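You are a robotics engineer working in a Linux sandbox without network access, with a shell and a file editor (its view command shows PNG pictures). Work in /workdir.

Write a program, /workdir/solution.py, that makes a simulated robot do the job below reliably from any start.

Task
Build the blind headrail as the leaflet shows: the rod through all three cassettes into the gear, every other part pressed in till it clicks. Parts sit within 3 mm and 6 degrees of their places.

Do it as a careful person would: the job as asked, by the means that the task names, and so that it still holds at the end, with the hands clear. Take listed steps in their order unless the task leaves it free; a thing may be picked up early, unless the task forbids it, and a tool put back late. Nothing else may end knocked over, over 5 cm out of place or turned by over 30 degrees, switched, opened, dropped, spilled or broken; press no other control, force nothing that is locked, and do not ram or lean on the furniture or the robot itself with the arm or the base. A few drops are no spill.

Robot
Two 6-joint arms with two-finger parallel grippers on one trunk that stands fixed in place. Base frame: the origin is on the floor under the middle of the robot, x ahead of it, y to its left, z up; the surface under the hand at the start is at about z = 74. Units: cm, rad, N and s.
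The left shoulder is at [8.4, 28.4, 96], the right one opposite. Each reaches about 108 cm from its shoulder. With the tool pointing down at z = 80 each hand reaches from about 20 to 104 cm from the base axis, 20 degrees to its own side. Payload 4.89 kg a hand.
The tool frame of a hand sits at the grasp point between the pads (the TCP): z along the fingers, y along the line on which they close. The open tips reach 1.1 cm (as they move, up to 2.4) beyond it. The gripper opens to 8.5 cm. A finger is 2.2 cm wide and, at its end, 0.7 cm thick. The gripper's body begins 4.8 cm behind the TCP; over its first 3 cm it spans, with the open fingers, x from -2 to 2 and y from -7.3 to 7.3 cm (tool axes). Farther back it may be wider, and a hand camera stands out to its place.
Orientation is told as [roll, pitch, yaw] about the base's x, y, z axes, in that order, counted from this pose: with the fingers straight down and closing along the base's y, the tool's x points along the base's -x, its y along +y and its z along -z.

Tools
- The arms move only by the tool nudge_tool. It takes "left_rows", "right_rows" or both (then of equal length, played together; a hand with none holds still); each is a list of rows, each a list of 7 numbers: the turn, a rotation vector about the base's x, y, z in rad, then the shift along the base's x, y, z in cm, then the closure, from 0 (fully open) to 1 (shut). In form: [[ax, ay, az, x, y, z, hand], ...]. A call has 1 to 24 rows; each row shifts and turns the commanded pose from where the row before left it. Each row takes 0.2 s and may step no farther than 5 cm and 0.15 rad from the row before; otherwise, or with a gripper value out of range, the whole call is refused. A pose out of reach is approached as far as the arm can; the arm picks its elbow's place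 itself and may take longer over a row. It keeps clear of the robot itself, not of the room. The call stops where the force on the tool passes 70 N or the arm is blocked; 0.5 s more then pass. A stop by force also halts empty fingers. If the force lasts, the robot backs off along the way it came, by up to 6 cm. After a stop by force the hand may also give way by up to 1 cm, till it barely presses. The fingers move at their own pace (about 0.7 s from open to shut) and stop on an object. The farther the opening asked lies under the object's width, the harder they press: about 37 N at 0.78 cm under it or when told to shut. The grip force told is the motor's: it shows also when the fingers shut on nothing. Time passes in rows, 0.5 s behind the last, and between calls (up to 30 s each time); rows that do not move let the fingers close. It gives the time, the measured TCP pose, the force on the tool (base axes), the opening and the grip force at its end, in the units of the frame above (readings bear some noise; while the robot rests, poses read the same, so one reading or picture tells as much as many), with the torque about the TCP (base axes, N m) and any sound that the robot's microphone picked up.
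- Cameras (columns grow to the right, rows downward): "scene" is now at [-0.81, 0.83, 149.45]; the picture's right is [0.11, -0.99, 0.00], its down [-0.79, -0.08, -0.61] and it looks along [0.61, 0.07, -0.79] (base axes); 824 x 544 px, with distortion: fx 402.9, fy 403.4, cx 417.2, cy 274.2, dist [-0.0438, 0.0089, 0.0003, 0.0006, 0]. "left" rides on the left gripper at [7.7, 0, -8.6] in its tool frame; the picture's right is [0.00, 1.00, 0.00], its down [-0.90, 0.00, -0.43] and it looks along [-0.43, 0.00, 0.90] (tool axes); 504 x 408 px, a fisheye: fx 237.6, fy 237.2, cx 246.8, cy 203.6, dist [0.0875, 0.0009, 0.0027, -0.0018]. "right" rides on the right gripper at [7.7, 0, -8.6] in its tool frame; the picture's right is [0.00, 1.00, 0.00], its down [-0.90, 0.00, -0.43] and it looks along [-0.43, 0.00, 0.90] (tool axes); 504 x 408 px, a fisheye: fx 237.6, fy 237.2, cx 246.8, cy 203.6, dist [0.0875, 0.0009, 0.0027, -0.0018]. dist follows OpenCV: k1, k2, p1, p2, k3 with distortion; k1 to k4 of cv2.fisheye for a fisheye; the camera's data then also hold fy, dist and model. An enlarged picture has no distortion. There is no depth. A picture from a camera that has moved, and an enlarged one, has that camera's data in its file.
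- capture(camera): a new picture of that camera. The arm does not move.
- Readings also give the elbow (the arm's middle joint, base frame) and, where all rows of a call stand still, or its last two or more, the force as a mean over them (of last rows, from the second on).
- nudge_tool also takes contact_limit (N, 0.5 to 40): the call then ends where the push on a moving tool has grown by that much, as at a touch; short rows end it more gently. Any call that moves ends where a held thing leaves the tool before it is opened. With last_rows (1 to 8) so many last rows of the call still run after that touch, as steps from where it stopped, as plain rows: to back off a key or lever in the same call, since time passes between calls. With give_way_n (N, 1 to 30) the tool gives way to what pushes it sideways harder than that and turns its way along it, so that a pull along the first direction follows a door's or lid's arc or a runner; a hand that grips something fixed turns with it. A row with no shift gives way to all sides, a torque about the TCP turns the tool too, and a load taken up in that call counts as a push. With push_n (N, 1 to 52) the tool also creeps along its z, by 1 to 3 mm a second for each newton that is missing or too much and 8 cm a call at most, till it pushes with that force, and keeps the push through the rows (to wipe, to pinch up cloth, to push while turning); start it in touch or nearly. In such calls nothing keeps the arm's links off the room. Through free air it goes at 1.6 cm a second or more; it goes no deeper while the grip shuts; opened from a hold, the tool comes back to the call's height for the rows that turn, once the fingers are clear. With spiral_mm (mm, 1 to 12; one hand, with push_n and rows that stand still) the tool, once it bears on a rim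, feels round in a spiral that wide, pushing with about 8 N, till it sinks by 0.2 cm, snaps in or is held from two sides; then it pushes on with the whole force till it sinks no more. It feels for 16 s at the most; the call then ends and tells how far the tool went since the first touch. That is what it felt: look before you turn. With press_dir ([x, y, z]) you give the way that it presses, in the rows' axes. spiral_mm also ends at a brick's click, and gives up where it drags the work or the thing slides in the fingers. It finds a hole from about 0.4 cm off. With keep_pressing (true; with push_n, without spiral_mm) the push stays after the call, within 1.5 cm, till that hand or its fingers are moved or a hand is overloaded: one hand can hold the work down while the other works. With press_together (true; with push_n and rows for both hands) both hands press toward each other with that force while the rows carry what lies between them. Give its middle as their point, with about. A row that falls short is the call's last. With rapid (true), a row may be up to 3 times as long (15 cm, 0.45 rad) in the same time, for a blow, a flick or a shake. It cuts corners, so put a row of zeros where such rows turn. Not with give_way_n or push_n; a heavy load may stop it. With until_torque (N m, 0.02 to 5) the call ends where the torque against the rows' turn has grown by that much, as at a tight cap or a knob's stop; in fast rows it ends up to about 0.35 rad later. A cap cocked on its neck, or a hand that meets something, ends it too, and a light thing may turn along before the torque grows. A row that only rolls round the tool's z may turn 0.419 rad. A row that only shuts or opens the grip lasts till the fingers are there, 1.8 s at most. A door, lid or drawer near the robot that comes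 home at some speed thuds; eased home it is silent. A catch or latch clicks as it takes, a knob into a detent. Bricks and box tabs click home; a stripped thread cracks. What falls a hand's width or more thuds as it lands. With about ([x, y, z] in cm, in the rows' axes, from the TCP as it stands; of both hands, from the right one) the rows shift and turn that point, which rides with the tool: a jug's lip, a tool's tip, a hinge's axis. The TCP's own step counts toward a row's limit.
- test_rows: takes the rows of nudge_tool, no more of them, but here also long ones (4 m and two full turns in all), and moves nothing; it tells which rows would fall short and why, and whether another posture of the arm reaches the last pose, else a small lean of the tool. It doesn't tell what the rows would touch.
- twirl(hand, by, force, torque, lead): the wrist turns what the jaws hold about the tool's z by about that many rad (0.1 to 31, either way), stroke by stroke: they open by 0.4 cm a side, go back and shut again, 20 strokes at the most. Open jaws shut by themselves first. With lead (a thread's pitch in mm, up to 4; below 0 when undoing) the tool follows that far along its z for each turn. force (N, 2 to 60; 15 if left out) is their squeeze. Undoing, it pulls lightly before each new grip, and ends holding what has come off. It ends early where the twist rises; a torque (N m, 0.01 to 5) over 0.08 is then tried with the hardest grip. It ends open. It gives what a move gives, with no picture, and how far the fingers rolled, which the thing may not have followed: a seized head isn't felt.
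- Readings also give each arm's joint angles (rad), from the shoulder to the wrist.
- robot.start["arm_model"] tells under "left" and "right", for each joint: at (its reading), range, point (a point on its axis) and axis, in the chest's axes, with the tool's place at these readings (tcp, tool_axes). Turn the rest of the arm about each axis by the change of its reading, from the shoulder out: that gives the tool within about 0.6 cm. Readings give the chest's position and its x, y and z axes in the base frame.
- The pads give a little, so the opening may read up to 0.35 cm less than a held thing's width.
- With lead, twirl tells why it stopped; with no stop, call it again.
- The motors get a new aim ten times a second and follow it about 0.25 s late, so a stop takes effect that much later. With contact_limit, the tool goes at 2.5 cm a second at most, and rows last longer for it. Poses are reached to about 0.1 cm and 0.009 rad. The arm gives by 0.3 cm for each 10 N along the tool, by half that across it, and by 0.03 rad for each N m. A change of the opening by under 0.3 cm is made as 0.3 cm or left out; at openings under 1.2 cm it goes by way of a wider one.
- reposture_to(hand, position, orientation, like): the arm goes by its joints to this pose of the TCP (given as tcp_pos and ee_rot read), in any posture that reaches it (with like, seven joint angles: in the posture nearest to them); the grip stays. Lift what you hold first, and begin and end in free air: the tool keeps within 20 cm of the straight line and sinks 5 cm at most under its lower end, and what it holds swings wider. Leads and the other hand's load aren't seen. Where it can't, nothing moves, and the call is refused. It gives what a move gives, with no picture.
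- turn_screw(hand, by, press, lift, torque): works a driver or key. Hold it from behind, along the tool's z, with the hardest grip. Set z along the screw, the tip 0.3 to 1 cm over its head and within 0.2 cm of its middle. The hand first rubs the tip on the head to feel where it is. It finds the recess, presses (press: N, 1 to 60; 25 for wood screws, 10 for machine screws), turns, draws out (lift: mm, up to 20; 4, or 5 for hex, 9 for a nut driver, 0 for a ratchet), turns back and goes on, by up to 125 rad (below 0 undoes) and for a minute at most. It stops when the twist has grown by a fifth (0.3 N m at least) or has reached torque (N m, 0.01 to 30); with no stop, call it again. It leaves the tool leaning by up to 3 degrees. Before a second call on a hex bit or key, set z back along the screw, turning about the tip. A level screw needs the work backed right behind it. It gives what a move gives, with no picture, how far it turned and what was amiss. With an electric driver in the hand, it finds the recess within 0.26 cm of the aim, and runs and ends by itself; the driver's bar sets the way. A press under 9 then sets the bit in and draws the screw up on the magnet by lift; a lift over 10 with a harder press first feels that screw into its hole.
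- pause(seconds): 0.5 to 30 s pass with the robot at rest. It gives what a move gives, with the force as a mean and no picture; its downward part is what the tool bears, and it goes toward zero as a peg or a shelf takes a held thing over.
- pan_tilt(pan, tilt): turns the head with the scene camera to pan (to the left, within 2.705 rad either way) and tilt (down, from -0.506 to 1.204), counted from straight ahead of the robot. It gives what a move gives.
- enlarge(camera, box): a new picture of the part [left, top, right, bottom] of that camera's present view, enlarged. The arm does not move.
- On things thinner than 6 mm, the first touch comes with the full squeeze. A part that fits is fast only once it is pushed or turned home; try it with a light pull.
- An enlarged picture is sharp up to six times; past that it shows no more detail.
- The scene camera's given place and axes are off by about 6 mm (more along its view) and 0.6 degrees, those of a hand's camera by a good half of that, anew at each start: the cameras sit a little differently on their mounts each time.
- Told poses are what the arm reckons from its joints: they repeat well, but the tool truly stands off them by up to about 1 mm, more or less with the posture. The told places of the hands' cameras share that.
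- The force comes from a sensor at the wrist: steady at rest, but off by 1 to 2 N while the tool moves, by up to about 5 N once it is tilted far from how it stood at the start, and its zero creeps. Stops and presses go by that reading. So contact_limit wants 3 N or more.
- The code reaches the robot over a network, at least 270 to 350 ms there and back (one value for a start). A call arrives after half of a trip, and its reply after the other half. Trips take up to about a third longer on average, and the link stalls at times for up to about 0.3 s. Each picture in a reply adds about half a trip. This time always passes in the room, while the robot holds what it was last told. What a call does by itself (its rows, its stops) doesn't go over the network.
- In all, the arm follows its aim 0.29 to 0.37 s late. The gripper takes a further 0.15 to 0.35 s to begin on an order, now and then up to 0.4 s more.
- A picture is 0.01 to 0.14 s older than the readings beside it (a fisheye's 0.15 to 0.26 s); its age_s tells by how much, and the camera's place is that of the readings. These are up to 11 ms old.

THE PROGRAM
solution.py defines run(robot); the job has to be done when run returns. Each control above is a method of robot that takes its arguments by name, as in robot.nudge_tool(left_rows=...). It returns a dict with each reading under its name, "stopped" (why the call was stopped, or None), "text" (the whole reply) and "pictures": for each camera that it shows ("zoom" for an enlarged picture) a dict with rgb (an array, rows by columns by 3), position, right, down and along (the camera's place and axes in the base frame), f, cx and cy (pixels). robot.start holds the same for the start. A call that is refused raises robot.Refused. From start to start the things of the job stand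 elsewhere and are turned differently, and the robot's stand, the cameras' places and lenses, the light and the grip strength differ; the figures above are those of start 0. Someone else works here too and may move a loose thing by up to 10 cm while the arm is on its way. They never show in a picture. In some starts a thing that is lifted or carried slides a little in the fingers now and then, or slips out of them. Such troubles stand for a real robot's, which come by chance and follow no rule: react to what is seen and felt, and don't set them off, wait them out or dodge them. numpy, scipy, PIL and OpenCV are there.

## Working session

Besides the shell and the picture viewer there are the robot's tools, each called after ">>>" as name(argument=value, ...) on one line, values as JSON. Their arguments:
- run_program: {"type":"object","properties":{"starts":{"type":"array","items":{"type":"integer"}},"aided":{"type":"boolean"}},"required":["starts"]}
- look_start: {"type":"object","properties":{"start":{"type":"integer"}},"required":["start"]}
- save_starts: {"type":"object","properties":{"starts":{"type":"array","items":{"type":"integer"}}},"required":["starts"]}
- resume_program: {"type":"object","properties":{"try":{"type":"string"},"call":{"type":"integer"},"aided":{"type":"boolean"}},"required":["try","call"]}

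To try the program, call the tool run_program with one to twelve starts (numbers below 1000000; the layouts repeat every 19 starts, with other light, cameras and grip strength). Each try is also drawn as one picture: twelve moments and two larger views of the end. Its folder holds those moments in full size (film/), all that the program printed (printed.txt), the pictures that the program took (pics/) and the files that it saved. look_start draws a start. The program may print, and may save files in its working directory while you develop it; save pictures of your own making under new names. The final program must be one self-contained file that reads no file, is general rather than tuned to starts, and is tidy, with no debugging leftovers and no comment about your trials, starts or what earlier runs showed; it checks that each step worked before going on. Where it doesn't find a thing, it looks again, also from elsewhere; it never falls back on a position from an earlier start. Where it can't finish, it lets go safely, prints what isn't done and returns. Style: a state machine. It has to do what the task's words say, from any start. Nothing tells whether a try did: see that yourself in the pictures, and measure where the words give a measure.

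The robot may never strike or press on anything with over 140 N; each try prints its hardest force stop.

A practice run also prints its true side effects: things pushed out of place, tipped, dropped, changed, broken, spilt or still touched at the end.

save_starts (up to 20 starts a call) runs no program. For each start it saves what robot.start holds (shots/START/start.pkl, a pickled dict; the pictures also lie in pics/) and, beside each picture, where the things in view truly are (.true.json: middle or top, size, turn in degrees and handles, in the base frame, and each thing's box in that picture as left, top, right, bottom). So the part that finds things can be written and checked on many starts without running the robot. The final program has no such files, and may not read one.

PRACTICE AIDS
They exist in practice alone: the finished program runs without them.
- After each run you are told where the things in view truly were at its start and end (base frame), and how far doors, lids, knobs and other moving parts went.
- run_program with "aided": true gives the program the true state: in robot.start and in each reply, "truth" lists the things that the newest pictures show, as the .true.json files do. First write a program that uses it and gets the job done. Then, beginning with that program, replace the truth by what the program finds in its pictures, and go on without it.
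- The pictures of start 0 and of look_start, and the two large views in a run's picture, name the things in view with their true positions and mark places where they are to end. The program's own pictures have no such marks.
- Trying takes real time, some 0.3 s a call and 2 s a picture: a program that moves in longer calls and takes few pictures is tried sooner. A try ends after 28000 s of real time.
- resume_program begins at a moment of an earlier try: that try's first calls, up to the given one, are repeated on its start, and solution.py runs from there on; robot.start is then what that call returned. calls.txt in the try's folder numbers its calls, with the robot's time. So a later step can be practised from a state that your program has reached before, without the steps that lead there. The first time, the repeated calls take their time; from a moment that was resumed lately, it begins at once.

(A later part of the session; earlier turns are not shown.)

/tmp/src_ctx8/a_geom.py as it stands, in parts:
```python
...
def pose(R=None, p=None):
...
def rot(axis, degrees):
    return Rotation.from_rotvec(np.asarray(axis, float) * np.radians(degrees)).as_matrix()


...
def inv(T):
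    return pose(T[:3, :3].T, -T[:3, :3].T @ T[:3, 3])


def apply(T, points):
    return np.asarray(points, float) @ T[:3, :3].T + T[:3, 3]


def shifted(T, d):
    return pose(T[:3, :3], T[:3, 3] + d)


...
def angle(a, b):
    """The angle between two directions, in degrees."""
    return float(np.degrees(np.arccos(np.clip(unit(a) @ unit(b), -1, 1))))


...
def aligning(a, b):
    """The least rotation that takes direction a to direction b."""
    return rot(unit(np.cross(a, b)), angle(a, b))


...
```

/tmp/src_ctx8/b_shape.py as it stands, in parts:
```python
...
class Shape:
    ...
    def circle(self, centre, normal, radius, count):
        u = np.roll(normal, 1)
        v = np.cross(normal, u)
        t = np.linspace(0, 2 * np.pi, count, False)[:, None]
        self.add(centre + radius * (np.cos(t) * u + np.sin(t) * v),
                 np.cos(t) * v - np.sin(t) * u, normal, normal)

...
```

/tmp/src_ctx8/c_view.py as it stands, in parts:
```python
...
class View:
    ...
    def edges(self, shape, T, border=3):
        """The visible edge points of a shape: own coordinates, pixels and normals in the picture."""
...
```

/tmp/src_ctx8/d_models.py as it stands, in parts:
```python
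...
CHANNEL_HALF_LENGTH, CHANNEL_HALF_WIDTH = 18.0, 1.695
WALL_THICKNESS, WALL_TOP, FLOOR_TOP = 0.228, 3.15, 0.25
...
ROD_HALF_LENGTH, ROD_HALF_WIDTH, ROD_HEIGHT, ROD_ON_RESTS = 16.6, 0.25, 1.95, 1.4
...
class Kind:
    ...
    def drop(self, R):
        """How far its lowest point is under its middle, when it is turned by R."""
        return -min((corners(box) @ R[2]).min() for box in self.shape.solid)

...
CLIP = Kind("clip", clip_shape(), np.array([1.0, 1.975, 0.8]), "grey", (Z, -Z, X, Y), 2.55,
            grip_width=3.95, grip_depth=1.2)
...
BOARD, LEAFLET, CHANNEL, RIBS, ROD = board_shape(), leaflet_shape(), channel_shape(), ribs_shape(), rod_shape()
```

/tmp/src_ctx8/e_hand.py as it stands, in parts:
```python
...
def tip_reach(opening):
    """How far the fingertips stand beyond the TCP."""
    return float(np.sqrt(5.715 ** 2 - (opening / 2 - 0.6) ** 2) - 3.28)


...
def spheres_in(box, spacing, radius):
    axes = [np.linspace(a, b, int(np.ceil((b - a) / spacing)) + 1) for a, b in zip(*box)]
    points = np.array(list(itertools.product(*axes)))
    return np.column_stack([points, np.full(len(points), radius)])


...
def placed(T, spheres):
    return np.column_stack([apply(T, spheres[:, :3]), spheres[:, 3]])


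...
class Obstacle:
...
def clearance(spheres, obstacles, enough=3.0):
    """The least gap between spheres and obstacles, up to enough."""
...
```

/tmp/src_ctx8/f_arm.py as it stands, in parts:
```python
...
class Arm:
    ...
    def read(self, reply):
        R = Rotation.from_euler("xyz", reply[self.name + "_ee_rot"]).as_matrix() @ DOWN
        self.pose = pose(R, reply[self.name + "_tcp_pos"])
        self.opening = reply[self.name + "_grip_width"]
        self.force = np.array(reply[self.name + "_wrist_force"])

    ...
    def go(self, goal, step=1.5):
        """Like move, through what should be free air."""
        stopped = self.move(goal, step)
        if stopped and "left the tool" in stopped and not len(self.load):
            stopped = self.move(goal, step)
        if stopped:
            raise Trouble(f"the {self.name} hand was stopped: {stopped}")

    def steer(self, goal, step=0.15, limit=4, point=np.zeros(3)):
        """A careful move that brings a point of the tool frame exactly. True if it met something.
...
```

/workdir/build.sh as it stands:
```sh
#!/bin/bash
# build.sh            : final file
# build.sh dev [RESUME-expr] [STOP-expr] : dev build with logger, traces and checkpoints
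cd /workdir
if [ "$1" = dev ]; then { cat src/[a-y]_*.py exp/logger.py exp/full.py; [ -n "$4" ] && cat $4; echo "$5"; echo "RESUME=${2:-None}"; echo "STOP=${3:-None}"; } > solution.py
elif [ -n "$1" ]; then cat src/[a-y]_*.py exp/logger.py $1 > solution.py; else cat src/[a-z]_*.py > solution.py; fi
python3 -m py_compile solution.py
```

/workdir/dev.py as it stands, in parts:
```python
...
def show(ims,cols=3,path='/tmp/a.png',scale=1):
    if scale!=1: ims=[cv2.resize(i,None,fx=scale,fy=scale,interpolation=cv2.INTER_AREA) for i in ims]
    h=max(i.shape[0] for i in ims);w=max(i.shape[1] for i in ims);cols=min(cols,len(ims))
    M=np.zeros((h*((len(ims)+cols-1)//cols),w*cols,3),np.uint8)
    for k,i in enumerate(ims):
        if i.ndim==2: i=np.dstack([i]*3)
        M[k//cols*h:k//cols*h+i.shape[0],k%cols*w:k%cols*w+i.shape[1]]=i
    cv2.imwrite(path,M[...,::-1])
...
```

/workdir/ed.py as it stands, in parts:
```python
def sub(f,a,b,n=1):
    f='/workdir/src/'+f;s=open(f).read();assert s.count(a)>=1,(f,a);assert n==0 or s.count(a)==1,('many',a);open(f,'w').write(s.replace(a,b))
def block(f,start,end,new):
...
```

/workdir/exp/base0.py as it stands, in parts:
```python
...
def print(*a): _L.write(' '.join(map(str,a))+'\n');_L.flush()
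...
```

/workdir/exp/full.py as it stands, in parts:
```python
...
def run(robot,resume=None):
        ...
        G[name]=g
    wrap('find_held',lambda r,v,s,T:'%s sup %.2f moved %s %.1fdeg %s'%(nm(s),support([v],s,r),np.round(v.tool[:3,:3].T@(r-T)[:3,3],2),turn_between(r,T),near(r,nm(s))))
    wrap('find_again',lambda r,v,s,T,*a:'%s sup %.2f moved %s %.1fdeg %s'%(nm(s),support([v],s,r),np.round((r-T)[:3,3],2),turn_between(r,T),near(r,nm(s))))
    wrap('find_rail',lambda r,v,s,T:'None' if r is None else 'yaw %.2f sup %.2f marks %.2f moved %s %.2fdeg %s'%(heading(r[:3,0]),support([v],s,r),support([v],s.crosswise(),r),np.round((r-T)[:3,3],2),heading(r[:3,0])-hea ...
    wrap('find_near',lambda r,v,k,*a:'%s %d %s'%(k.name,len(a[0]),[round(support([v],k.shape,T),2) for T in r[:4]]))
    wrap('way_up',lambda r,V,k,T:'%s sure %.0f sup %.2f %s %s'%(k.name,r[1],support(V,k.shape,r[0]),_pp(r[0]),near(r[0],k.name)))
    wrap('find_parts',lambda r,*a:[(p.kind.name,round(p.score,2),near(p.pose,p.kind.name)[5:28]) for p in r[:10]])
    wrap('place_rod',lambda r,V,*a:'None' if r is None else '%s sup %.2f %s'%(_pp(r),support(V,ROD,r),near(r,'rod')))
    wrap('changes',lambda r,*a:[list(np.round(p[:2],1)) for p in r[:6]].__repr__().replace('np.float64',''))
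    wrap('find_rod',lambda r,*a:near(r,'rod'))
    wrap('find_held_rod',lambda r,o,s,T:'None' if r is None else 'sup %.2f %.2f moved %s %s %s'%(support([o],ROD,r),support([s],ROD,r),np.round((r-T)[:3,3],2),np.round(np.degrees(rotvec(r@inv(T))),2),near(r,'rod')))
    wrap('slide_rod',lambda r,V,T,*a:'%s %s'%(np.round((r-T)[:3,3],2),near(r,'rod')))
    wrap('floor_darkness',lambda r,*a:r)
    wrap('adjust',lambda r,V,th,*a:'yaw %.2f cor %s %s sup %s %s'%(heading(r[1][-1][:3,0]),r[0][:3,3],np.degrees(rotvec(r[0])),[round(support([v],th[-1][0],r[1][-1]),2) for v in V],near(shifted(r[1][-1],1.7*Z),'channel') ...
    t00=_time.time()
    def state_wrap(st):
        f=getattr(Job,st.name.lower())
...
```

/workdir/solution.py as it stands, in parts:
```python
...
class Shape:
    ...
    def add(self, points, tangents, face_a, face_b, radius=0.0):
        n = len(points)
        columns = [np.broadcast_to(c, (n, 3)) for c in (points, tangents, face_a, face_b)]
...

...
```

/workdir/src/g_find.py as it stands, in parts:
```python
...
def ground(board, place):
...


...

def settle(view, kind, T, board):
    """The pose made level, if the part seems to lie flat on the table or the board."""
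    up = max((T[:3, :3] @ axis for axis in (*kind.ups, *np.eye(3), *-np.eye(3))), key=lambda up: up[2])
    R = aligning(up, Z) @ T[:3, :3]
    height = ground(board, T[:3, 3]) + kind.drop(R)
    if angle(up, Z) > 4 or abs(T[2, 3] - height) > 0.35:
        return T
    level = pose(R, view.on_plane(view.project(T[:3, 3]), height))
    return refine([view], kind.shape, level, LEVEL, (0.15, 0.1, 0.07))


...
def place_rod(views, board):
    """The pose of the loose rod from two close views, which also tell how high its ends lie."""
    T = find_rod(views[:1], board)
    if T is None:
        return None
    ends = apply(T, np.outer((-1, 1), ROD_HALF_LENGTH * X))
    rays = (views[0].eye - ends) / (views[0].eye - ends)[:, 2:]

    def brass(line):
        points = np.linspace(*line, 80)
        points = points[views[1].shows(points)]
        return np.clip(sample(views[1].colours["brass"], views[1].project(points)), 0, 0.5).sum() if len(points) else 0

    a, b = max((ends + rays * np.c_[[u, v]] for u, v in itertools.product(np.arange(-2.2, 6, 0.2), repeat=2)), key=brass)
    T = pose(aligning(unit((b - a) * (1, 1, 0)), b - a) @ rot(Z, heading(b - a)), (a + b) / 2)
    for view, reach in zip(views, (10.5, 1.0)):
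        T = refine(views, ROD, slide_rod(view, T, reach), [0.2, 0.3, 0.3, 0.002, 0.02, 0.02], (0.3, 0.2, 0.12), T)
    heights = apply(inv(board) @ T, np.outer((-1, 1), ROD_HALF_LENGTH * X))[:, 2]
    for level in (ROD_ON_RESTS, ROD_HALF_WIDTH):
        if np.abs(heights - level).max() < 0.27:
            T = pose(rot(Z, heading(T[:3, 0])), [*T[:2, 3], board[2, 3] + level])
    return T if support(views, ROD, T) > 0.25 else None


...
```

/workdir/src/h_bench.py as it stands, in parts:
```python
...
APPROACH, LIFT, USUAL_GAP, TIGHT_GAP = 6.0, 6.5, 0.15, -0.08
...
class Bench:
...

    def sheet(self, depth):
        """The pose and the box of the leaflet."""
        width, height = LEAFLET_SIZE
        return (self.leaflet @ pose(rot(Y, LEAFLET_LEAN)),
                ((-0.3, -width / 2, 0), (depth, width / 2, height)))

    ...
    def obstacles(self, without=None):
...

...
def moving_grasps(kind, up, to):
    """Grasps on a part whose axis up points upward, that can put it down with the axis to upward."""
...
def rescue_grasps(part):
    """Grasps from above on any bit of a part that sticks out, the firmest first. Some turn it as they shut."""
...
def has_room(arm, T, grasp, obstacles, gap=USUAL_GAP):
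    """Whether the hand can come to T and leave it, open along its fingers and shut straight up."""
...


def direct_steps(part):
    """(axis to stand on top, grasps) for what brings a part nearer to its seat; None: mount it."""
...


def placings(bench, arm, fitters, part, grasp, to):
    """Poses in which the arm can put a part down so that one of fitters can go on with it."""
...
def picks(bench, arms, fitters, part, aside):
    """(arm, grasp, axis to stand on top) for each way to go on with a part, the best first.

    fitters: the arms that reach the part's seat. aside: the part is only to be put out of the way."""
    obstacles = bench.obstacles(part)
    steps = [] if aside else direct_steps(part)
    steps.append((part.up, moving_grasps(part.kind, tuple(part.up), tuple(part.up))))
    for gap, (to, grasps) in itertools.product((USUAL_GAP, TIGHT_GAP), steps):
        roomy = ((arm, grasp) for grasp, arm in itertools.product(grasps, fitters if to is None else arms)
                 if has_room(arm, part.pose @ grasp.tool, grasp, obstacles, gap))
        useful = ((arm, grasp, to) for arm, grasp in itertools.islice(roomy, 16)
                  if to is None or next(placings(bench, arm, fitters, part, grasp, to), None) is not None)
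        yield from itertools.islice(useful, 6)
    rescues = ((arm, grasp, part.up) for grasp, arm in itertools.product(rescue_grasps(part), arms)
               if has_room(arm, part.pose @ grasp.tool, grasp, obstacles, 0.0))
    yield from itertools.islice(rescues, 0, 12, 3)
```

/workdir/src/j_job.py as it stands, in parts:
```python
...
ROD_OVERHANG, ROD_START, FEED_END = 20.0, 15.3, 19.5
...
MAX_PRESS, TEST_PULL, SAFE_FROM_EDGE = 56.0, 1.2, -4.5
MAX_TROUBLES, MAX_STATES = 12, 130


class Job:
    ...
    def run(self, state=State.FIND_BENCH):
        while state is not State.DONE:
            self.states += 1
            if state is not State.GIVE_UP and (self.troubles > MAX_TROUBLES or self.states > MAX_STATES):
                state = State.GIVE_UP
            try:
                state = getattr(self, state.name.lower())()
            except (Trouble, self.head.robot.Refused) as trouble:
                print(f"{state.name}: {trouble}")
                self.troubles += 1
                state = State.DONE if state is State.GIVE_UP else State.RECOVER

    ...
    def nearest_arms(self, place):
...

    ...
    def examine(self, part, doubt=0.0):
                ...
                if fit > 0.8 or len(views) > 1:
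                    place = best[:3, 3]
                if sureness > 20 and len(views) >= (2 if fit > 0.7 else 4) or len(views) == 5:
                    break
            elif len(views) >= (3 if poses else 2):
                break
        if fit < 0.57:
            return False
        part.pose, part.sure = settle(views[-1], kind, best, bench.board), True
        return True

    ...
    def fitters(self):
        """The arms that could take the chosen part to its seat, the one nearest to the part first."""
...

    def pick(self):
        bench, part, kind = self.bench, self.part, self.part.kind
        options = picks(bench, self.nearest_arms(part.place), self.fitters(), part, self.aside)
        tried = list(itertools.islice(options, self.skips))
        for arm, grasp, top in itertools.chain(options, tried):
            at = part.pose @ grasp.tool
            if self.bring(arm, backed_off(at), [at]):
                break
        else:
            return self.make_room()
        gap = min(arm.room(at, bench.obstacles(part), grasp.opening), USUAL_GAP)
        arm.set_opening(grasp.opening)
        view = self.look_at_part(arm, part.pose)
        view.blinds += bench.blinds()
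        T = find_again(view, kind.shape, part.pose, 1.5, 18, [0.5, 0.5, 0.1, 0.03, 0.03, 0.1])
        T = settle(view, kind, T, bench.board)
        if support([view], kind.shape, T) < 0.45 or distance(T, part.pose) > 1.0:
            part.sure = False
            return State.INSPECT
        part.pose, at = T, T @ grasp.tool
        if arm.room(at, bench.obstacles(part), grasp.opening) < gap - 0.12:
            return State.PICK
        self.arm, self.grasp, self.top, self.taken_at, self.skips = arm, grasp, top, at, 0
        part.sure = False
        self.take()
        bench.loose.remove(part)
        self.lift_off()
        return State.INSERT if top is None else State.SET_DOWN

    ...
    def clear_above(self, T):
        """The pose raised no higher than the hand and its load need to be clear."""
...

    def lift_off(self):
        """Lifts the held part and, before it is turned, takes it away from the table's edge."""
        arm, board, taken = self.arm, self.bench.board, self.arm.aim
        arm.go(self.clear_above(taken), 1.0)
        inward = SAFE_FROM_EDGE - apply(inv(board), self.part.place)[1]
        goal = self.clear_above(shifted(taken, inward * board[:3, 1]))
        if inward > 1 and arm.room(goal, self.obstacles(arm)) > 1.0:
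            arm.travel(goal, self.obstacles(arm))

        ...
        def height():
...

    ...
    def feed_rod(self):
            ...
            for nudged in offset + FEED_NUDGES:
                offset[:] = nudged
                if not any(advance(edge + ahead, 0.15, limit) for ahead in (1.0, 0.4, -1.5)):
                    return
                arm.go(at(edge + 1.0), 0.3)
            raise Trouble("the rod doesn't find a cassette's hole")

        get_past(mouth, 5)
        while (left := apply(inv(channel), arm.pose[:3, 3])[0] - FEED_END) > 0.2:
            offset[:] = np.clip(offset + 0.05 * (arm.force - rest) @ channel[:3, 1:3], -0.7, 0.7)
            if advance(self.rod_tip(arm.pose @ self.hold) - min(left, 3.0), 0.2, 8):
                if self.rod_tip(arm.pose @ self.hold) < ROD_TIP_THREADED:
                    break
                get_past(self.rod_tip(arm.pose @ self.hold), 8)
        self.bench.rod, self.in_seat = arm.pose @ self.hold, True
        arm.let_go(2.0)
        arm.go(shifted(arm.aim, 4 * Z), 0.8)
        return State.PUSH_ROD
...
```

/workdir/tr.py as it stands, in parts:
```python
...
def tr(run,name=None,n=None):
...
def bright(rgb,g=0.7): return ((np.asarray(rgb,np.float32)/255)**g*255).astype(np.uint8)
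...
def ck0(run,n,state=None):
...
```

```bash
cd /workdir && awk '/== PICK call 699/{f=1} /== PICK call 715/{if(f)exit} f' runs/027_start104/out.txt | cut -c1-160 | head -30;  awk '/== PICK call 820/{f=1} /== INSERT call 830/{if(f)exit} f' runs/027_start104/out.txt | cut -c1-160 | tail -5; cat > /tmp/t39.py <<'EOF'
exec(open('/workdir/tr.py').read())
run='027_start104';ims=[]
for n in (696,699):
    k,nm,a,r,t=next(tr(run,'find_near',n));ims.append(cv2.resize(bright(a[0].rgb),(480,400)))
k,nm,a,r,t=next(x for x in tr(run,'find_again') if x[0]>699);ims.append(cv2.resize(bright(a[0].rgb),(480,400)))
show(ims,3)
EOF
python3 /tmp/t39.py
```

```text
== PICK call 699 t 1390.6 real 1551 clip [56.2   9.52 76.88] x[0. 1. 0.] z[ 1. -0. -0.]
   [701] t=1421.8 l 10  [56.18, 5.12, 85.43] [-0.176, -0.678, 1.836] F [-0.6, 1.7, 1.8] w 4.0 g 0.0  
   [702] t=1424.1 l 3  [56.19, 5.11, 85.46] [-0.176, -0.677, 1.842] F [-0.6, 1.3, 1.6] w 2.92 g 0.0  
   [703] enlarge left 
  > find_again 0.0s clip sup 0.48 moved [0.07 0.22 0.03] 2.5deg TRUE d=[ 0.27  0.44 -0.2 ] yaw -91.0 tilt 92
   [704] t=1427.1 l 7 6 [56.12, 6.93, 83.43] [-0.176, -0.677, 1.787] F [-0.3, 1.4, 1.8] w 2.92 g 0.1  
   [705] t=1430.1 l 10 6 [56.19, 9.18, 80.8] [-0.175, -0.677, 1.787] F [-0.5, 1.8, 4.5] w 2.92 g 0.1  
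   [706] t=1432.8 l 3  [56.22, 9.14, 80.82] [-0.175, -0.681, 1.786] F [-0.9, 1.3, 5.4] w 1.6 g 29.6  
   [707] t=1435.5 l 8  [56.18, 9.19, 87.21] [-0.174, -0.679, 1.785] F [0.0, 1.0, -2.8] w 1.6 g 29.9  
== SET_DOWN call 707 t 1435.5 real 1607 clip [56.29  9.76 76.88] x[0.06 1.   0.  ] z[ 1.   -0.06 -0.  ]
   [709] t=1438.0 l 5  [67.28, 6.44, 83.72] [-0.176, -0.679, 1.848] F [-0.4, 1.9, -2.2] w 1.6 g 29.6  
   [710] t=1439.5 l 2  [67.25, 6.42, 82.73] [-0.176, -0.677, 1.848] F [-0.2, 1.7, -1.6] w 1.6 g 30.1  
   [711] enlarge left 
  > find_held 0.1s clip sup 0.53 moved [-0.06 -0.12 -0.07] 3.7deg TRUE d=[-0.1   0.34 -0.04] yaw -80.0 tilt 90
   [712] t=1442.4 l 6 5 [67.11, 6.72, 81.1] [-0.169, -0.62, 1.826] F [-0.3, 1.0, 1.6] w 1.6 g 29.4  
   [713] t=1444.6 l 13 3 [67.14, 6.72, 80.86] [-0.169, -0.62, 1.826] F [-0.3, 1.7, 1.9] w 1.56 g 29.6 CONTACT 
   [714] t=1446.6 l 3  [67.14, 6.72, 80.87] [-0.169, -0.62, 1.826] F [-0.4, 1.6, 1.9] w 3.04 g 0.0  
   [715] t=1449.0 l 7  [67.02, 3.13, 85.7] [-0.169, -0.62, 1.826] F [-0.5, 1.5, 0.9] w 3.04 g 0.0  
== CHOOSE call 715 t 1449.0 real 1627 clip [67.29  7.03 76.88] x[0. 1. 0.] z[ 1. -0.  0.]
   [825] t=1978.8 l 6 6 [48.35, 40.19, 80.54] [-0.222, -0.009, 0.255] F [0.2, -0.1, -0.1] w 5.76 g 0.0  
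   [826] t=1981.8 l 10 6 [48.51, 39.47, 77.1] [-0.222, -0.009, 0.255] F [0.2, 0.0, -0.5] w 5.76 g 0.1  
   [827] t=1984.0 l 3  [48.5, 39.47, 77.11] [-0.222, -0.008, 0.26] F [0.1, 0.2, -0.7] w 3.96 g 31.8  
   [828] t=1986.1 l 5  [48.49, 39.46, 80.17] [-0.222, -0.008, 0.26] F [0.4, 0.2, -1.1] w 3.96 g 32.6  
   [830] t=1987.9 l 2  [50.58, 39.46, 80.13] [-0.222, -0.008, 0.26] F [-0.2, -0.2, -1.2] w 3.96 g 32.0  
```

View /tmp/a.png

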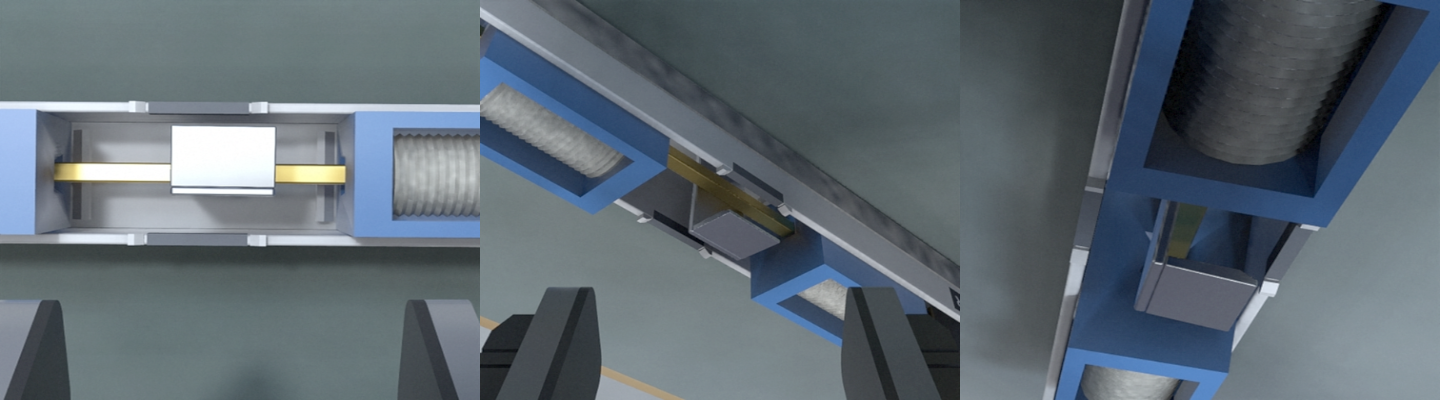

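```bash
cd /workdir && cat > /tmp/e8.py <<'EOF'
exec(open('/workdir/ed.py').read())
sub('g_find.py','''def settle(view, kind, T, board):
    """The pose made level, if the part seems to lie flat on the table or the board."""''','''def settle(view, kind, T, floor):
    """The pose made level, if the part seems to lie flat on a floor at this height."""''')
sub('g_find.py','height = ground(board, T[:3, 3]) + kind.drop(R)\n    if angle','height = floor + kind.drop(R)\n    if angle')
sub('j_job.py','settle(views[-1], kind, best, bench.board)','settle(views[-1], kind, best, bench.floor_under(best))')
sub('j_job.py','settle(view, kind, T, bench.board)','settle(view, kind, T, bench.floor_under(T))')
sub('h_bench.py','''    def sheet(self, depth):''','''    def floor_under(self, T):
        """The height of the table, the board or the channel's floor under a pose."""
        x, y, _ = np.abs(inv(self.channel) @ T)[:3, 3]
        return ground(self.board, T[:3, 3]) + FLOOR_TOP * (x < CHANNEL_HALF_LENGTH and y < CHANNEL_HALF_WIDTH)

    def way_off_rod(self, part):
        """For a clip that has fallen round the rod: the poses by which it comes off. Else none."""
        T, along = part.pose, self.channel[:3, 0]
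        rod = apply(self.channel, (along @ (T - self.channel)[:3, 3], 0, ROD_HEIGHT))
        _, y, z = apply(inv(T), rod)
        if part.kind is not CLIP or abs(y) > 1.75 or not -0.9 < z < 0.6 or not 42 < angle(T[:3, 2], Z) < 125:
            return []
        nestled = shifted(T, rod - apply(T, (0, -1.35 * np.sign(T[2, 1]), 0.2)))
        up = rot(along * np.sign(np.cross(Z, T[:3, 2]) @ along), 31) @ Z
        tipped = pose(None, rod) @ pose(aligning(T[:3, 2], up)) @ shifted(nestled, -rod)
        return [nestled, tipped, shifted(tipped, 2.5 * up)]

    def sheet(self, depth):''')
block('h_bench.py','    obstacles = bench.obstacles(part)\n    steps',None,'''    obstacles, way_out = bench.obstacles(part), bench.way_off_rod(part)

    def roomy(grasps, arms, gap):
        return ((arm, grasp) for grasp, arm in itertools.product(grasps, arms)
                if all(has_room(arm, T @ grasp.tool, grasp, obstacles, gap) for T in [part.pose] + way_out))

    steps = [] if aside else direct_steps(part)
    steps.append((part.up, moving_grasps(part.kind, tuple(part.up), tuple(part.up))))
    for gap, (to, grasps) in itertools.product((USUAL_GAP, TIGHT_GAP), steps):
        options = itertools.islice(roomy(grasps, fitters if to is None else arms, gap), 16)
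        useful = ((arm, grasp, to) for arm, grasp in options
                  if to is None or next(placings(bench, arm, fitters, part, grasp, to), None) is not None)
        yield from itertools.islice(useful, 6)
    for arm, grasp in itertools.islice(roomy(rescue_grasps(part), arms, 0.0), 0, 12, 3):
        yield arm, grasp, part.up


''')
sub('j_job.py','''        arm, board, taken = self.arm, self.bench.board, self.arm.aim
        arm.go(self.clear_above(taken), 1.0)
''','''        arm, board = self.arm, self.bench.board
        for T in self.bench.way_off_rod(self.part):
            arm.steer(T @ inv(self.hold), 0.4, 12)
        taken = arm.aim
        arm.go(self.clear_above(taken), 1.0)
''')
EOF
python3 /tmp/e8.py; ./build.sh; cat > /tmp/t40.py <<'EOF'
exec(open('/workdir/tr.py').read())
import time
run='027_start104';job=ck0(run,699,'PICK');b=job.bench;part=job.part
part.pose=pose(part.pose[:3,:3],(56.06,9.39,77.1))
for T in [part.pose]+b.way_off_rod(part):
    L=inv(b.channel)@T;pts=placed(T,np.vstack([spheres_in(box,.15,0.) for box in CLIP.shape.solid]))
    print(np.round(L[:3,3],2),np.round(L[:3,2],2),[round(clearance(pts,[Obstacle(b.channel,bx)]),2) for bx in b.rail.boxes])
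t0=time.time()
for a,g,to in picks(b,job.nearest_arms(part.place),job.fitters(),part,False):
    at=inv(b.channel)@part.pose@g.tool
    print(a.name,to,'tips',np.round(apply(at,tip_reach(g.width)*Z),2),'z',np.round(at[:3,2],2),g.width,g.opening,round(time.time()-t0))
EOF
python3 /tmp/t40.py | sed 's/np.float64//g'
```

```text
[-6.2 -0.2  2.2] [-0.  1. -0.] [(-0.03), (0.46), (0.87), 3.0, 3.0, (1.4), (2.59), 3.0, (0.15), 3.0]
[-6.2 -0.2  3.3] [-0.  1. -0.] [(1.07), (0.47), (0.87), 3.0, 3.0, (1.4), (2.59), 3.0, (0.15), 3.0]
[-6.19 -1.26  2.47] [-0.    0.52  0.86] [(0.53), (0.13), (0.62), 3.0, 3.0, (1.4), (2.59), 3.0, (0.07), 3.0]
[-6.19  0.03  4.62] [-0.    0.52  0.86] [(2.67), (1.69), (0.03), 3.0, 3.0, (1.4), (2.6), 3.0, (1.2), 3.0]
left [0. 1. 0.] tips [-6.53 -0.2   3.92] z [-0.34 -0.   -0.94] 1.6 2.3 20
right [0. 1. 0.] tips [-6.53 -0.2   3.92] z [-0.34 -0.   -0.94] 1.6 2.3 20
left [0. 1. 0.] tips [-6.25 -0.2   3.81] z [-0.34 -0.   -0.94] 1.6 3.5 26
right [0. 1. 0.] tips [-6.53 -0.2   3.92] z [-0.34 -0.   -0.94] 1.6 3.5 27
```

```bash
cd /workdir && ./build.sh dev "('027_start104',693)" "lambda job,st: job.troubles>5"; sed -n '690,696p' runs/027_start104/calls.txt | cut -c1-100
```

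```text
690 1357.7 s enlarge
691 1358.2 s enlarge
692 1358.8 s enlarge
693 1359.4 s enlarge
694 1365.3 s test_rows
695 1369.1 s nudge_tool
696 1369.5 s enlarge
```

>>> resume_program(try="027_start104", call=693, aided=true)

```text
start 104: the program ran to its end; ended at 1691 s after 143 calls; force stops 0; side effects: none; picture: runs/028_start104/film.png
truly, at the start (base frame, cm): drive rod middle [45.8, 0.0, 76.3], turned -90.0 degrees; winder gear middle [63.3, 9.3, 76.5], turned 152.0 degrees; cord cassette middle [63.1, -48.5, 75.8], turned 173.0 degrees; cord cassette middle [69.9, -14.5, 76.3], turned -25.0 degrees; cord cassette middle [45.6, -21.1, 76.3], turned -140.0 degrees; end plug middle [40.7, -0.9, 75.8], turned -169.0 degrees; mounting clip middle [48.7, 39.1, 75.2], turned 14.0 degrees; mounting clip middle [51.7, 32.7, 75.7], turned 8.0 degrees; headrail channel middle [56.3, 3.0, 76.6], turned -90.0 degrees; headrail work board middle [55.3, -3.0, 75.0], turned -90.0 degrees; headrail leaflet middle [90.0, -6.7, 87.3], turned -103.0 degrees
truly, at the end (base frame, cm): drive rod middle [56.4, 4.3, 76.8], turned -91.0 degrees; winder gear middle [56.8, 21.0, 77.5], turned -91.0 degrees; cord cassette middle [56.3, -8.0, 77.3], turned -91.0 degrees; cord cassette middle [56.6, 14.4, 77.3], turned -91.0 degrees; cord cassette middle [56.5, 3.2, 77.3], turned 89.0 degrees; end plug middle [56.2, -13.8, 77.4], turned 89.0 degrees; mounting clip middle [56.4, -2.4, 77.5], turned 89.0 degrees; mounting clip middle [56.6, 8.8, 77.5], turned 89.0 degrees
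The headrail is built.
```

```bash
cd /workdir && grep -v '^   \[' runs/028_start104/out.txt | grep '^==\|PRINT' | cut -c1-60 | head -12
./build.sh; awk 'length>120{print FILENAME": "FNR": "length}' src/*.py; python3 -m pyflakes solution.py 2>&1 | head; python3 - <<'EOF'
import ast,re
s=open('/workdir/solution.py').read();t=ast.parse(s)
names=set()
for n in ast.walk(t):
    if isinstance(n,(ast.FunctionDef,ast.ClassDef)): names.add(n.name)
for n in t.body:
    if isinstance(n,ast.Assign):
        for x in ast.walk(n):
            if isinstance(x,ast.Name) and isinstance(x.ctx,ast.Store): names.add(x.id)
    if isinstance(n,(ast.Import,ast.ImportFrom)): names|={a.asname or a.name for a in n.names}
print([n for n in names if len(re.findall(r'\b'+re.escape(n)+r'\b',s))<2 and n.upper() not in s])
EOF
sed -n 1,45p src/a_geom.py; cat src/z_run.py
```

```text
== CHOOSE call 693 t 0 real 0 clip [51.49 33.09 75.68] x[0.9
== FOLLOW_LEAD call 693 t 0 real 0 clip [51.49 33.09 75.68] 
== CHOOSE call 699 t 1385.8 real 49 clip [51.49 33.09 75.68]
== PICK call 699 t 1385.8 real 49 clip [56.18  9.35 77.13] x
== SET_DOWN call 711 t 1444.0 real 111 clip [56.03  9.36 77.
== CHOOSE call 719 t 1459.4 real 125 clip [67.25  6.93 76.88
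== PICK call 719 t 1459.4 real 125 clip [67.25  6.93 76.88] 
== SET_DOWN call 729 t 1481.7 real 140 clip [67.35  6.83 76.
== CHOOSE call 737 t 1497.5 real 157 clip [67.31  7.02 75.7 
== PICK call 737 t 1497.5 real 157 clip [67.31  7.02 75.7 ] 
== INSERT call 747 t 1522.3 real 174 clip [67.26  6.94 75.68
== LOWER call 758 t 1544.1 real 199 clip [56.61  8.79 79.83]
src/g_find.py: 430: 121
python3.13: No module named pyflakes
[]
import enum
import functools
import itertools
from dataclasses import dataclass

import cv2
import numpy as np
from scipy.optimize import least_squares
from scipy.spatial.transform import Rotation

# ----------------------------------------------------------------------------------------------
# Geometry. A pose is a 4 x 4 matrix; lengths are in cm.
# ----------------------------------------------------------------------------------------------

X, Y, Z = np.eye(3)


def pose(R=None, p=None):
    T = np.eye(4)
    if R is not None:
        T[:3, :3] = R
    if p is not None:
        T[:3, 3] = p
    return T


def rot(axis, degrees):
    return Rotation.from_rotvec(np.asarray(axis, float) * np.radians(degrees)).as_matrix()


def rotvec(R):
    return Rotation.from_matrix(R[:3, :3]).as_rotvec()


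def twist(v):
    """The pose for a shift v[:3] and a rotation vector v[3:]."""
    return pose(cv2.Rodrigues(np.array(v[3:6], float))[0], v[:3])


def inv(T):
    return pose(T[:3, :3].T, -T[:3, :3].T @ T[:3, 3])


def apply(T, points):
    return np.asarray(points, float) @ T[:3, :3].T + T[:3, 3]
def run(robot):
    Job(robot).run()
```

```bash
cd /workdir && cat > /tmp/e9.py <<'EOF'
exec(open('/workdir/ed.py').read())
sub('j_job.py','''        while (left := apply(inv(channel), arm.pose[:3, 3])[0] - FEED_END) > 0.2:
''','''        for _ in range(10):
            left = apply(inv(channel), arm.pose[:3, 3])[0] - FEED_END
            if left < 0.25:
                break
''')
sub('j_job.py','except (Trouble, self.head.robot.Refused) as trouble:','except (Trouble, self.head.robot.Refused, *FAILED_FITS) as trouble:')
sub('j_job.py','MAX_TROUBLES, MAX_STATES = 12, 130\n','MAX_TROUBLES, MAX_STATES = 12, 130\nFAILED_FITS = (ArithmeticError, ValueError, cv2.error)\n')
sub('g_find.py','''    a, b = max((ends + rays * np.c_[[u, v]] for u, v in itertools.product(np.arange(-2.2, 6, 0.2), repeat=2)), key=brass)
''','''    rises = itertools.product(np.arange(-2.2, 6, 0.2), repeat=2)
    a, b = max((ends + rays * np.c_[[u, v]] for u, v in rises), key=brass)
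''')
sub('a_geom.py','import enum\n','''"""Builds the blind headrail: gear, three cassettes, rod, plug and two clips, in the leaflet's order.

Things are found by fitting the edges of simple models to the pictures. Each part is looked at,
turned upright if need be, lowered into its seat and pressed till it clicks. The rod is threaded by
one hand while the other holds the channel. After any trouble the hands get clear, the bench is
surveyed anew and the step is taken up again.
"""
import enum
''')
EOF
python3 /tmp/e9.py; ./build.sh; rm -rf runs/027*/pics runs/028*/pics; ./build.sh dev None "lambda job,st: job.troubles>7"
```

```text
(no output)
```

>>> run_program(starts=[200,201,202,203,204,205,206], aided=true)

```text
start 200: the program ran to its end; ended at 1155 s after 660 calls; force stops 0; side effects: none; picture: runs/029_start200/film.png
truly, at the start (base frame, cm): drive rod middle [50.8, 0.0, 76.3], turned -90.0 degrees; winder gear middle [51.3, 23.8, 76.5], turned -49.0 degrees; cord cassette middle [70.9, -5.8, 76.3], turned -145.0 degrees; cord cassette middle [79.5, -41.2, 75.9], turned 152.0 degrees; cord cassette middle [53.5, -24.2, 76.3], turned 27.0 degrees; end plug middle [64.0, -27.1, 75.8], turned 24.0 degrees; mounting clip middle [55.9, 11.3, 75.7], turned 134.0 degrees; mounting clip middle [43.2, 16.9, 75.2], turned -41.0 degrees; headrail channel middle [61.3, 3.0, 76.6], turned -90.0 degrees; headrail work board middle [60.3, -3.0, 75.0], turned -90.0 degrees; headrail leaflet middle [94.5, 1.0, 87.3], turned -76.0 degrees
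truly, at the end (base frame, cm): drive rod middle [61.4, 4.2, 76.8], turned -90.0 degrees; winder gear middle [61.4, 20.8, 77.5], turned -90.0 degrees; cord cassette middle [61.4, 14.3, 77.3], turned -90.0 degrees; cord cassette middle [61.3, -8.1, 77.3], turned 90.0 degrees; cord cassette middle [61.4, 3.1, 77.3], turned -90.0 degrees; end plug middle [61.3, -13.9, 77.4], turned 90.0 degrees; mounting clip middle [61.4, 8.7, 77.5], turned -90.0 degrees; mounting clip middle [61.3, -2.5, 77.5], turned -90.0 degrees
SET_DOWN: the right hand was stopped on its way: stopped in row 6 (right hand): the held thing left the tool; the commanded pose is now the measured one
The headrail is built.

start 201: the program ran to its end; ended at 1165 s after 637 calls; force stops 0; side effects: none; picture: runs/029_start201/film.png
truly, at the start (base frame, cm): drive rod middle [40.8, 10.0, 76.3], turned -90.0 degrees; winder gear middle [45.2, 50.8, 76.4], turned 36.0 degrees; cord cassette middle [48.4, -18.0, 76.3], turned -141.0 degrees; cord cassette middle [56.3, -38.7, 75.9], turned 18.0 degrees; cord cassette middle [61.4, -14.9, 76.3], turned -29.0 degrees; end plug middle [33.6, 10.9, 75.6], turned -180.0 degrees; mounting clip middle [60.2, 34.5, 75.7], turned 31.0 degrees; mounting clip middle [66.0, -1.9, 75.2], turned -61.0 degrees; headrail work board middle [50.3, 7.0, 75.0], turned -90.0 degrees; headrail channel middle [51.3, 13.0, 76.6], turned -90.0 degrees; headrail leaflet middle [84.9, 0.2, 87.3], turned -77.0 degrees
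truly, at the end (base frame, cm): drive rod middle [51.2, 14.2, 76.8], turned -91.0 degrees; winder gear middle [51.5, 31.1, 77.5], turned -91.0 degrees; cord cassette middle [51.1, 13.4, 77.3], turned -91.0 degrees; cord cassette middle [50.9, 2.2, 77.3], turned -91.0 degrees; cord cassette middle [51.3, 24.6, 77.3], turned 89.0 degrees; end plug middle [50.8, -3.5, 77.3], turned 89.0 degrees; mounting clip middle [51.2, 19.0, 77.5], turned -91.0 degrees; mounting clip middle [51.0, 7.8, 77.5], turned -91.0 degrees; headrail channel middle [51.1, 13.4, 76.6], turned -91.0 degrees
The headrail is built.

start 202: the program ran to its end; ended at 1137 s after 618 calls; force stops 0; side effects: none; picture: runs/029_start202/film.png
truly, at the start (base frame, cm): drive rod middle [55.8, 10.0, 76.3], turned -90.0 degrees; winder gear middle [48.1, 32.0, 76.1], turned 169.0 degrees; cord cassette middle [84.3, -6.5, 75.9], turned 154.0 degrees; cord cassette middle [80.8, -27.5, 76.3], turned -50.0 degrees; cord cassette middle [75.8, -38.1, 75.9], turned -143.0 degrees; end plug middle [47.9, -29.5, 75.4], turned -180.0 degrees; mounting clip middle [82.8, 41.2, 75.2], turned -110.0 degrees; mounting clip middle [92.3, 46.0, 74.8], turned 89.0 degrees; headrail channel middle [66.3, 13.0, 76.6], turned -90.0 degrees; headrail work board middle [65.3, 7.0, 75.0], turned -90.0 degrees
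truly, at the end (base frame, cm): drive rod middle [66.3, 14.0, 76.8], turned -90.0 degrees; winder gear middle [66.2, 30.7, 77.5], turned -90.0 degrees; cord cassette middle [66.2, 24.1, 77.3], turned -90.0 degrees; cord cassette middle [66.3, 12.9, 77.3], turned 90.0 degrees; cord cassette middle [66.4, 1.7, 77.3], turned 90.0 degrees; end plug middle [66.4, -4.0, 77.4], turned 90.0 degrees; mounting clip middle [66.3, 18.5, 77.5], turned 90.0 degrees; mounting clip middle [66.3, 7.3, 77.5], turned 90.0 degrees
The headrail is built.

start 203: the program ran to its end; ended at 1147 s after 641 calls; force stops 0; side effects: none; picture: runs/029_start203/film.png
truly, at the start (base frame, cm): drive rod middle [35.8, 0.0, 76.3], turned -90.0 degrees; winder gear middle [53.0, 8.7, 76.5], turned -88.0 degrees; cord cassette middle [46.3, -23.0, 76.3], turned -4.0 degrees; cord cassette middle [40.8, -42.5, 76.3], turned 101.0 degrees; cord cassette middle [32.1, -38.1, 76.3], turned 38.0 degrees; end plug middle [42.5, -17.3, 75.8], turned -86.0 degrees; mounting clip middle [52.6, -2.2, 75.7], turned 59.0 degrees; mounting clip middle [62.0, 19.3, 75.2], turned -11.0 degrees; headrail leaflet middle [83.5, -0.7, 87.3], turned -97.0 degrees; headrail channel middle [46.3, 3.0, 76.6], turned -90.0 degrees; headrail work board middle [45.3, -3.0, 75.0], turned -90.0 degrees
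truly, at the end (base frame, cm): drive rod middle [46.2, 4.2, 76.8], turned -91.0 degrees; winder gear middle [46.4, 21.0, 77.5], turned -91.0 degrees; cord cassette middle [46.3, 14.4, 77.3], turned -91.0 degrees; cord cassette middle [46.0, -8.0, 77.3], turned -91.0 degrees; cord cassette middle [46.2, 3.2, 77.3], turned 89.0 degrees; end plug middle [46.0, -13.8, 77.4], turned 90.0 degrees; mounting clip middle [46.2, 8.8, 77.5], turned -91.0 degrees; mounting clip middle [46.1, -2.4, 77.5], turned 89.0 degrees
The headrail is built.

start 204: the program ran to its end; ended at 1235 s after 634 calls; force stops 0; side effects: none; picture: runs/029_start204/film.png
truly, at the start (base frame, cm): drive rod middle [50.8, 0.0, 76.3], turned -90.0 degrees; winder gear middle [67.5, 9.3, 76.5], turned 130.0 degrees; cord cassette middle [58.5, -18.3, 76.3], turned -9.0 degrees; cord cassette middle [56.6, -24.3, 76.3], turned -92.0 degrees; cord cassette middle [74.3, -40.1, 76.3], turned 171.0 degrees; end plug middle [42.3, -24.6, 75.4], turned -180.0 degrees; mounting clip middle [54.9, 18.5, 75.7], turned -173.0 degrees; mounting clip middle [74.2, 16.4, 75.7], turned -137.0 degrees; headrail channel middle [61.3, 3.0, 76.6], turned -90.0 degrees; headrail work board middle [60.3, -3.0, 75.0], turned -90.0 degrees; headrail leaflet middle [95.4, 0.6, 87.3], turned -79.0 degrees
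truly, at the end (base frame, cm): drive rod middle [61.5, 4.4, 76.8], turned -90.0 degrees; winder gear middle [61.6, 21.1, 77.5], turned -90.0 degrees; cord cassette middle [61.5, 14.5, 77.3], turned -90.0 degrees; cord cassette middle [61.5, 3.3, 77.3], turned 90.0 degrees; cord cassette middle [61.5, -7.9, 77.3], turned 90.0 degrees; end plug middle [61.5, -13.6, 77.4], turned 90.0 degrees; mounting clip middle [61.5, 8.9, 77.5], turned 90.0 degrees; mounting clip middle [61.5, -2.3, 77.5], turned -90.0 degrees
The headrail is built.

start 205: the program ran to its end; ended at 1344 s after 712 calls; force stops 0; side effects: none; picture: runs/029_start205/film.png
truly, at the start (base frame, cm): drive rod middle [40.8, 10.0, 76.3], turned -90.0 degrees; winder gear middle [38.1, 33.5, 76.5], turned 19.0 degrees; cord cassette middle [68.9, -4.3, 75.9], turned -54.0 degrees; cord cassette middle [64.8, -17.0, 76.3], turned 145.0 degrees; cord cassette middle [44.0, -21.0, 76.3], turned -1.0 degrees; end plug middle [54.1, -12.2, 75.8], turned -98.0 degrees; mounting clip middle [33.7, 23.3, 75.2], turned 16.0 degrees; mounting clip middle [68.1, 38.7, 75.2], turned 65.0 degrees; headrail work board middle [50.3, 7.0, 75.0], turned -90.0 degrees; headrail channel middle [51.3, 13.0, 76.6], turned -90.0 degrees
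truly, at the end (base frame, cm): drive rod middle [51.2, 14.0, 76.8], turned -90.0 degrees; winder gear middle [51.2, 30.7, 77.5], turned -90.0 degrees; cord cassette middle [51.2, 24.2, 77.3], turned -90.0 degrees; cord cassette middle [51.2, 13.0, 77.3], turned -90.0 degrees; cord cassette middle [51.1, 1.8, 77.3], turned 90.0 degrees; end plug middle [51.1, -4.0, 77.4], turned -91.0 degrees; mounting clip middle [51.2, 18.6, 77.5], turned 90.0 degrees; mounting clip middle [51.1, 7.4, 77.5], turned 90.0 degrees; headrail channel middle [51.2, 13.0, 76.6], turned -90.0 degrees
SET_DOWN: the right hand was stopped on its way: stopped in row 12 (right hand): the held thing left the tool; the commanded pose is now the measured one
PICK: the right hand was stopped: stopped in row 6 (right hand): the held thing left the tool; the commanded pose is now the measured one
The headrail is built.

start 206: the program ran to its end; ended at 412 s after 255 calls; force stops 0; side effects: none; picture: runs/029_start206/film.png
truly, at the start (base frame, cm): drive rod middle [45.8, 0.0, 76.3], turned -90.0 degrees; winder gear middle [56.2, 41.6, 76.1], turned 70.0 degrees; cord cassette middle [68.3, -5.6, 76.3], turned 125.0 degrees; cord cassette middle [73.1, -37.0, 75.9], turned 98.0 degrees; cord cassette middle [55.0, -44.6, 76.3], turned 106.0 degrees; end plug middle [59.9, -23.7, 75.8], turned -42.0 degrees; mounting clip middle [49.2, 36.0, 75.7], turned 36.0 degrees; mounting clip middle [50.1, 13.1, 75.7], turned -47.0 degrees; headrail channel middle [56.3, 3.0, 76.6], turned -90.0 degrees; headrail work board middle [55.3, -3.0, 75.0], turned -90.0 degrees
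truly, at the end (base frame, cm): drive rod middle [45.8, 0.0, 76.3], turned -90.0 degrees; winder gear middle [56.2, 41.6, 76.1], turned 70.0 degrees; cord cassette middle [68.3, -5.6, 76.3], turned 125.0 degrees; cord cassette middle [73.1, -37.0, 75.9], turned 98.0 degrees; cord cassette middle [55.0, -44.6, 76.3], turned 106.0 degrees; end plug middle [59.9, -23.7, 75.8], turned -42.0 degrees; mounting clip middle [49.2, 36.0, 75.7], turned 36.0 degrees; mounting clip middle [50.1, 13.1, 75.7], turned -47.0 degrees; headrail work board middle [55.3, -3.0, 75.0], turned -90.0 degrees; headrail channel middle [56.3, 3.0, 76.6], turned -90.0 degrees; headrail leaflet middle [96.1, -2.6, 87.3], turned -74.0 degrees
CALIBRATE: the pictures of the channel don't agree
CALIBRATE: the pictures of the channel don't agree
CALIBRATE: the pictures of the channel don't agree
CALIBRATE: the pictures of the channel don't agree
CALIBRATE: the pictures of the channel don't agree
CALIBRATE: the pictures of the channel don't agree
CALIBRATE: the pictures of the channel don't agree
CALIBRATE: the pictures of the channel don't agree
```

```bash
cd /workdir; grep -h '> adjust' runs/029_start206/out.txt | cut -c1-260 | head -5; echo; for r in 027_start103 027_start104 027_start107 027_start108 027_start109 027_start111 029_start200 029_start201 029_start202 029_start203 029_start204 029_start205; do echo $r $(grep -h '> adjust' runs/$r/out.txt | head -3 | sed 's/.*sup //; s/TRUE.*//'); done; cat > /tmp/t41.py <<'EOF'
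exec(open('/workdir/tr.py').read())
run='029_start206'
k,nm,a,r,t=next(tr(run,'adjust'));V=a[0];ims=[]
for v in V:
    v.pose=v.told@r[0];im=bright(v.rgb).copy()
    for u in v.edges(CHANNEL,r[1][0])[1]: cv2.circle(im,tuple(int(c) for c in u),1,(0,255,0),-1)
    ims.append(cv2.resize(im,(400,330)))
show(ims,4)
EOF
python3 /tmp/t41.py
```

```text
  > adjust 0.6s yaw -90.28 cor [0.885 0.197 0.351] [ 0.297 -2.062  1.286] sup [0.72, 0.6, 0.68, 0.81, 0.54, 0.7, 0.73, 0.71] TRUE d=[-0.04 -0.06 -0.26] yaw -90.0 tilt 0
  > adjust 0.7s yaw -90.10 cor [0.933 0.769 0.303] [ 1.481 -2.424  3.044] sup [0.51, 0.42, 0.48, 0.56, 0.46, 0.53, 0.44, 0.5] TRUE d=[-0.02 -0.05 -0.08] yaw -90.0 tilt 0
  > adjust 0.7s yaw -90.49 cor [0.442 1.141 0.106] [ 2.281 -1.619  5.724] sup [0.33, 0.33, 0.32, 0.38, 0.36, 0.31, 0.38, 0.39] TRUE d=[ 0.04 -0.07 -0.06] yaw -90.0 tilt 0
  > adjust 0.8s yaw -89.63 cor [ 0.599  2.62  -0.981] [ 3.959 -2.625  7.851] sup [0.32, 0.34, 0.27, 0.29, 0.33, 0.3, 0.36, 0.33] TRUE d=[ 0.09 -0.18  1.31] yaw -90.0 tilt 0
  > adjust 0.9s yaw -89.52 cor [ 0.319  3.109 -3.949] [ 3.19  -2.402 10.584] sup [0.28, 0.28, 0.2, 0.41, 0.37, 0.29, 0.23, 0.25] TRUE d=[ 0.06 -0.23  2.38] yaw -90.0 tilt 0

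027_start103 [0.94, 0.96, 0.93, 0.96, 0.92, 0.93, 0.93, 0.94] [0.93, 0.89, 0.94, 0.95, 0.93, 0.93, 0.95] [0.0, 0.98, 0.95, 0.0, 0.98, 0.96]
027_start104 [0.96, 0.94, 0.94, 0.96, 0.91, 0.95, 0.96, 0.96] [0.93, 0.91, 0.94, 0.96, 0.95, 0.94, 0.94, 0.94] [0.0, 0.98, 0.95, 0.5, 0.98, 0.95]
027_start107 [0.94, 0.96, 0.94, 0.96, 0.91, 0.96, 0.96, 0.95] [0.93, 0.91, 0.95, 0.96, 0.95, 0.95, 0.95] [0.0, 0.98, 0.95, 0.0, 0.98, 0.95]
027_start108 [0.95, 0.92, 0.93, 0.96, 0.92, 0.94, 0.96, 0.96] [0.95, 0.91, 0.95, 0.96, 0.96, 0.95, 0.95] [0.0, 0.98, 0.95, 0.84, 0.98, 0.96]
027_start109 [0.96, 0.91, 0.94, 0.96, 0.92, 0.95, 0.96, 0.96] [0.95, 0.9, 0.95, 0.96, 0.96, 0.96, 0.95, 0.94] [0.0, 0.98, 0.95, 0.73, 0.98, 0.95]
027_start111 [0.96, 0.96, 0.95, 0.96, 0.9, 0.95, 0.96, 0.97] [0.92, 0.9, 0.93, 0.95, 0.94, 0.93, 0.92, 0.94] [0.0, 0.98, 0.95, 0.7, 0.98, 0.96]
029_start200 [0.94, 0.93, 0.93, 0.95, 0.9, 0.93, 0.95, 0.95] [0.94, 0.91, 0.95, 0.96, 0.96, 0.95, 0.95, 0.95] [0.0, 0.98, 0.95, 0.8, 0.98, 0.95]
029_start201 [0.95, 0.95, 0.94, 0.9, 0.94, 0.96, 0.96] [0.94, 0.9, 0.95, 0.95, 0.94, 0.94, 0.95] [0.0, 0.98, 0.96, 0.0, 0.98, 0.96]
029_start202 [0.94, 0.96, 0.93, 0.96, 0.91, 0.94, 0.94, 0.95] [0.94, 0.92, 0.95, 0.96, 0.96, 0.95, 0.95] [0.0, 0.98, 0.95, 0.0, 0.93, 0.96]
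029_start203 [0.94, 0.96, 0.93, 0.96, 0.91, 0.93, 0.93, 0.94] [0.95, 0.9, 0.95, 0.96, 0.95, 0.95, 0.95] [0.0, 0.98, 0.95, 0.7, 0.98, 0.95]
029_start204 [0.96, 0.94, 0.94, 0.96, 0.93, 0.94, 0.95, 0.95] [0.94, 0.87, 0.94, 0.95, 0.95, 0.93, 0.94, 0.94] [0.0, 0.98, 0.95, 0.65, 0.98, 0.96]
029_start205 [0.96, 0.95, 0.95, 0.91, 0.95, 0.96, 0.96] [0.95, 0.92, 0.95, 0.96, 0.96, 0.96, 0.96] [0.0, 0.98, 0.95, 0.0, 0.98, 0.96]
```

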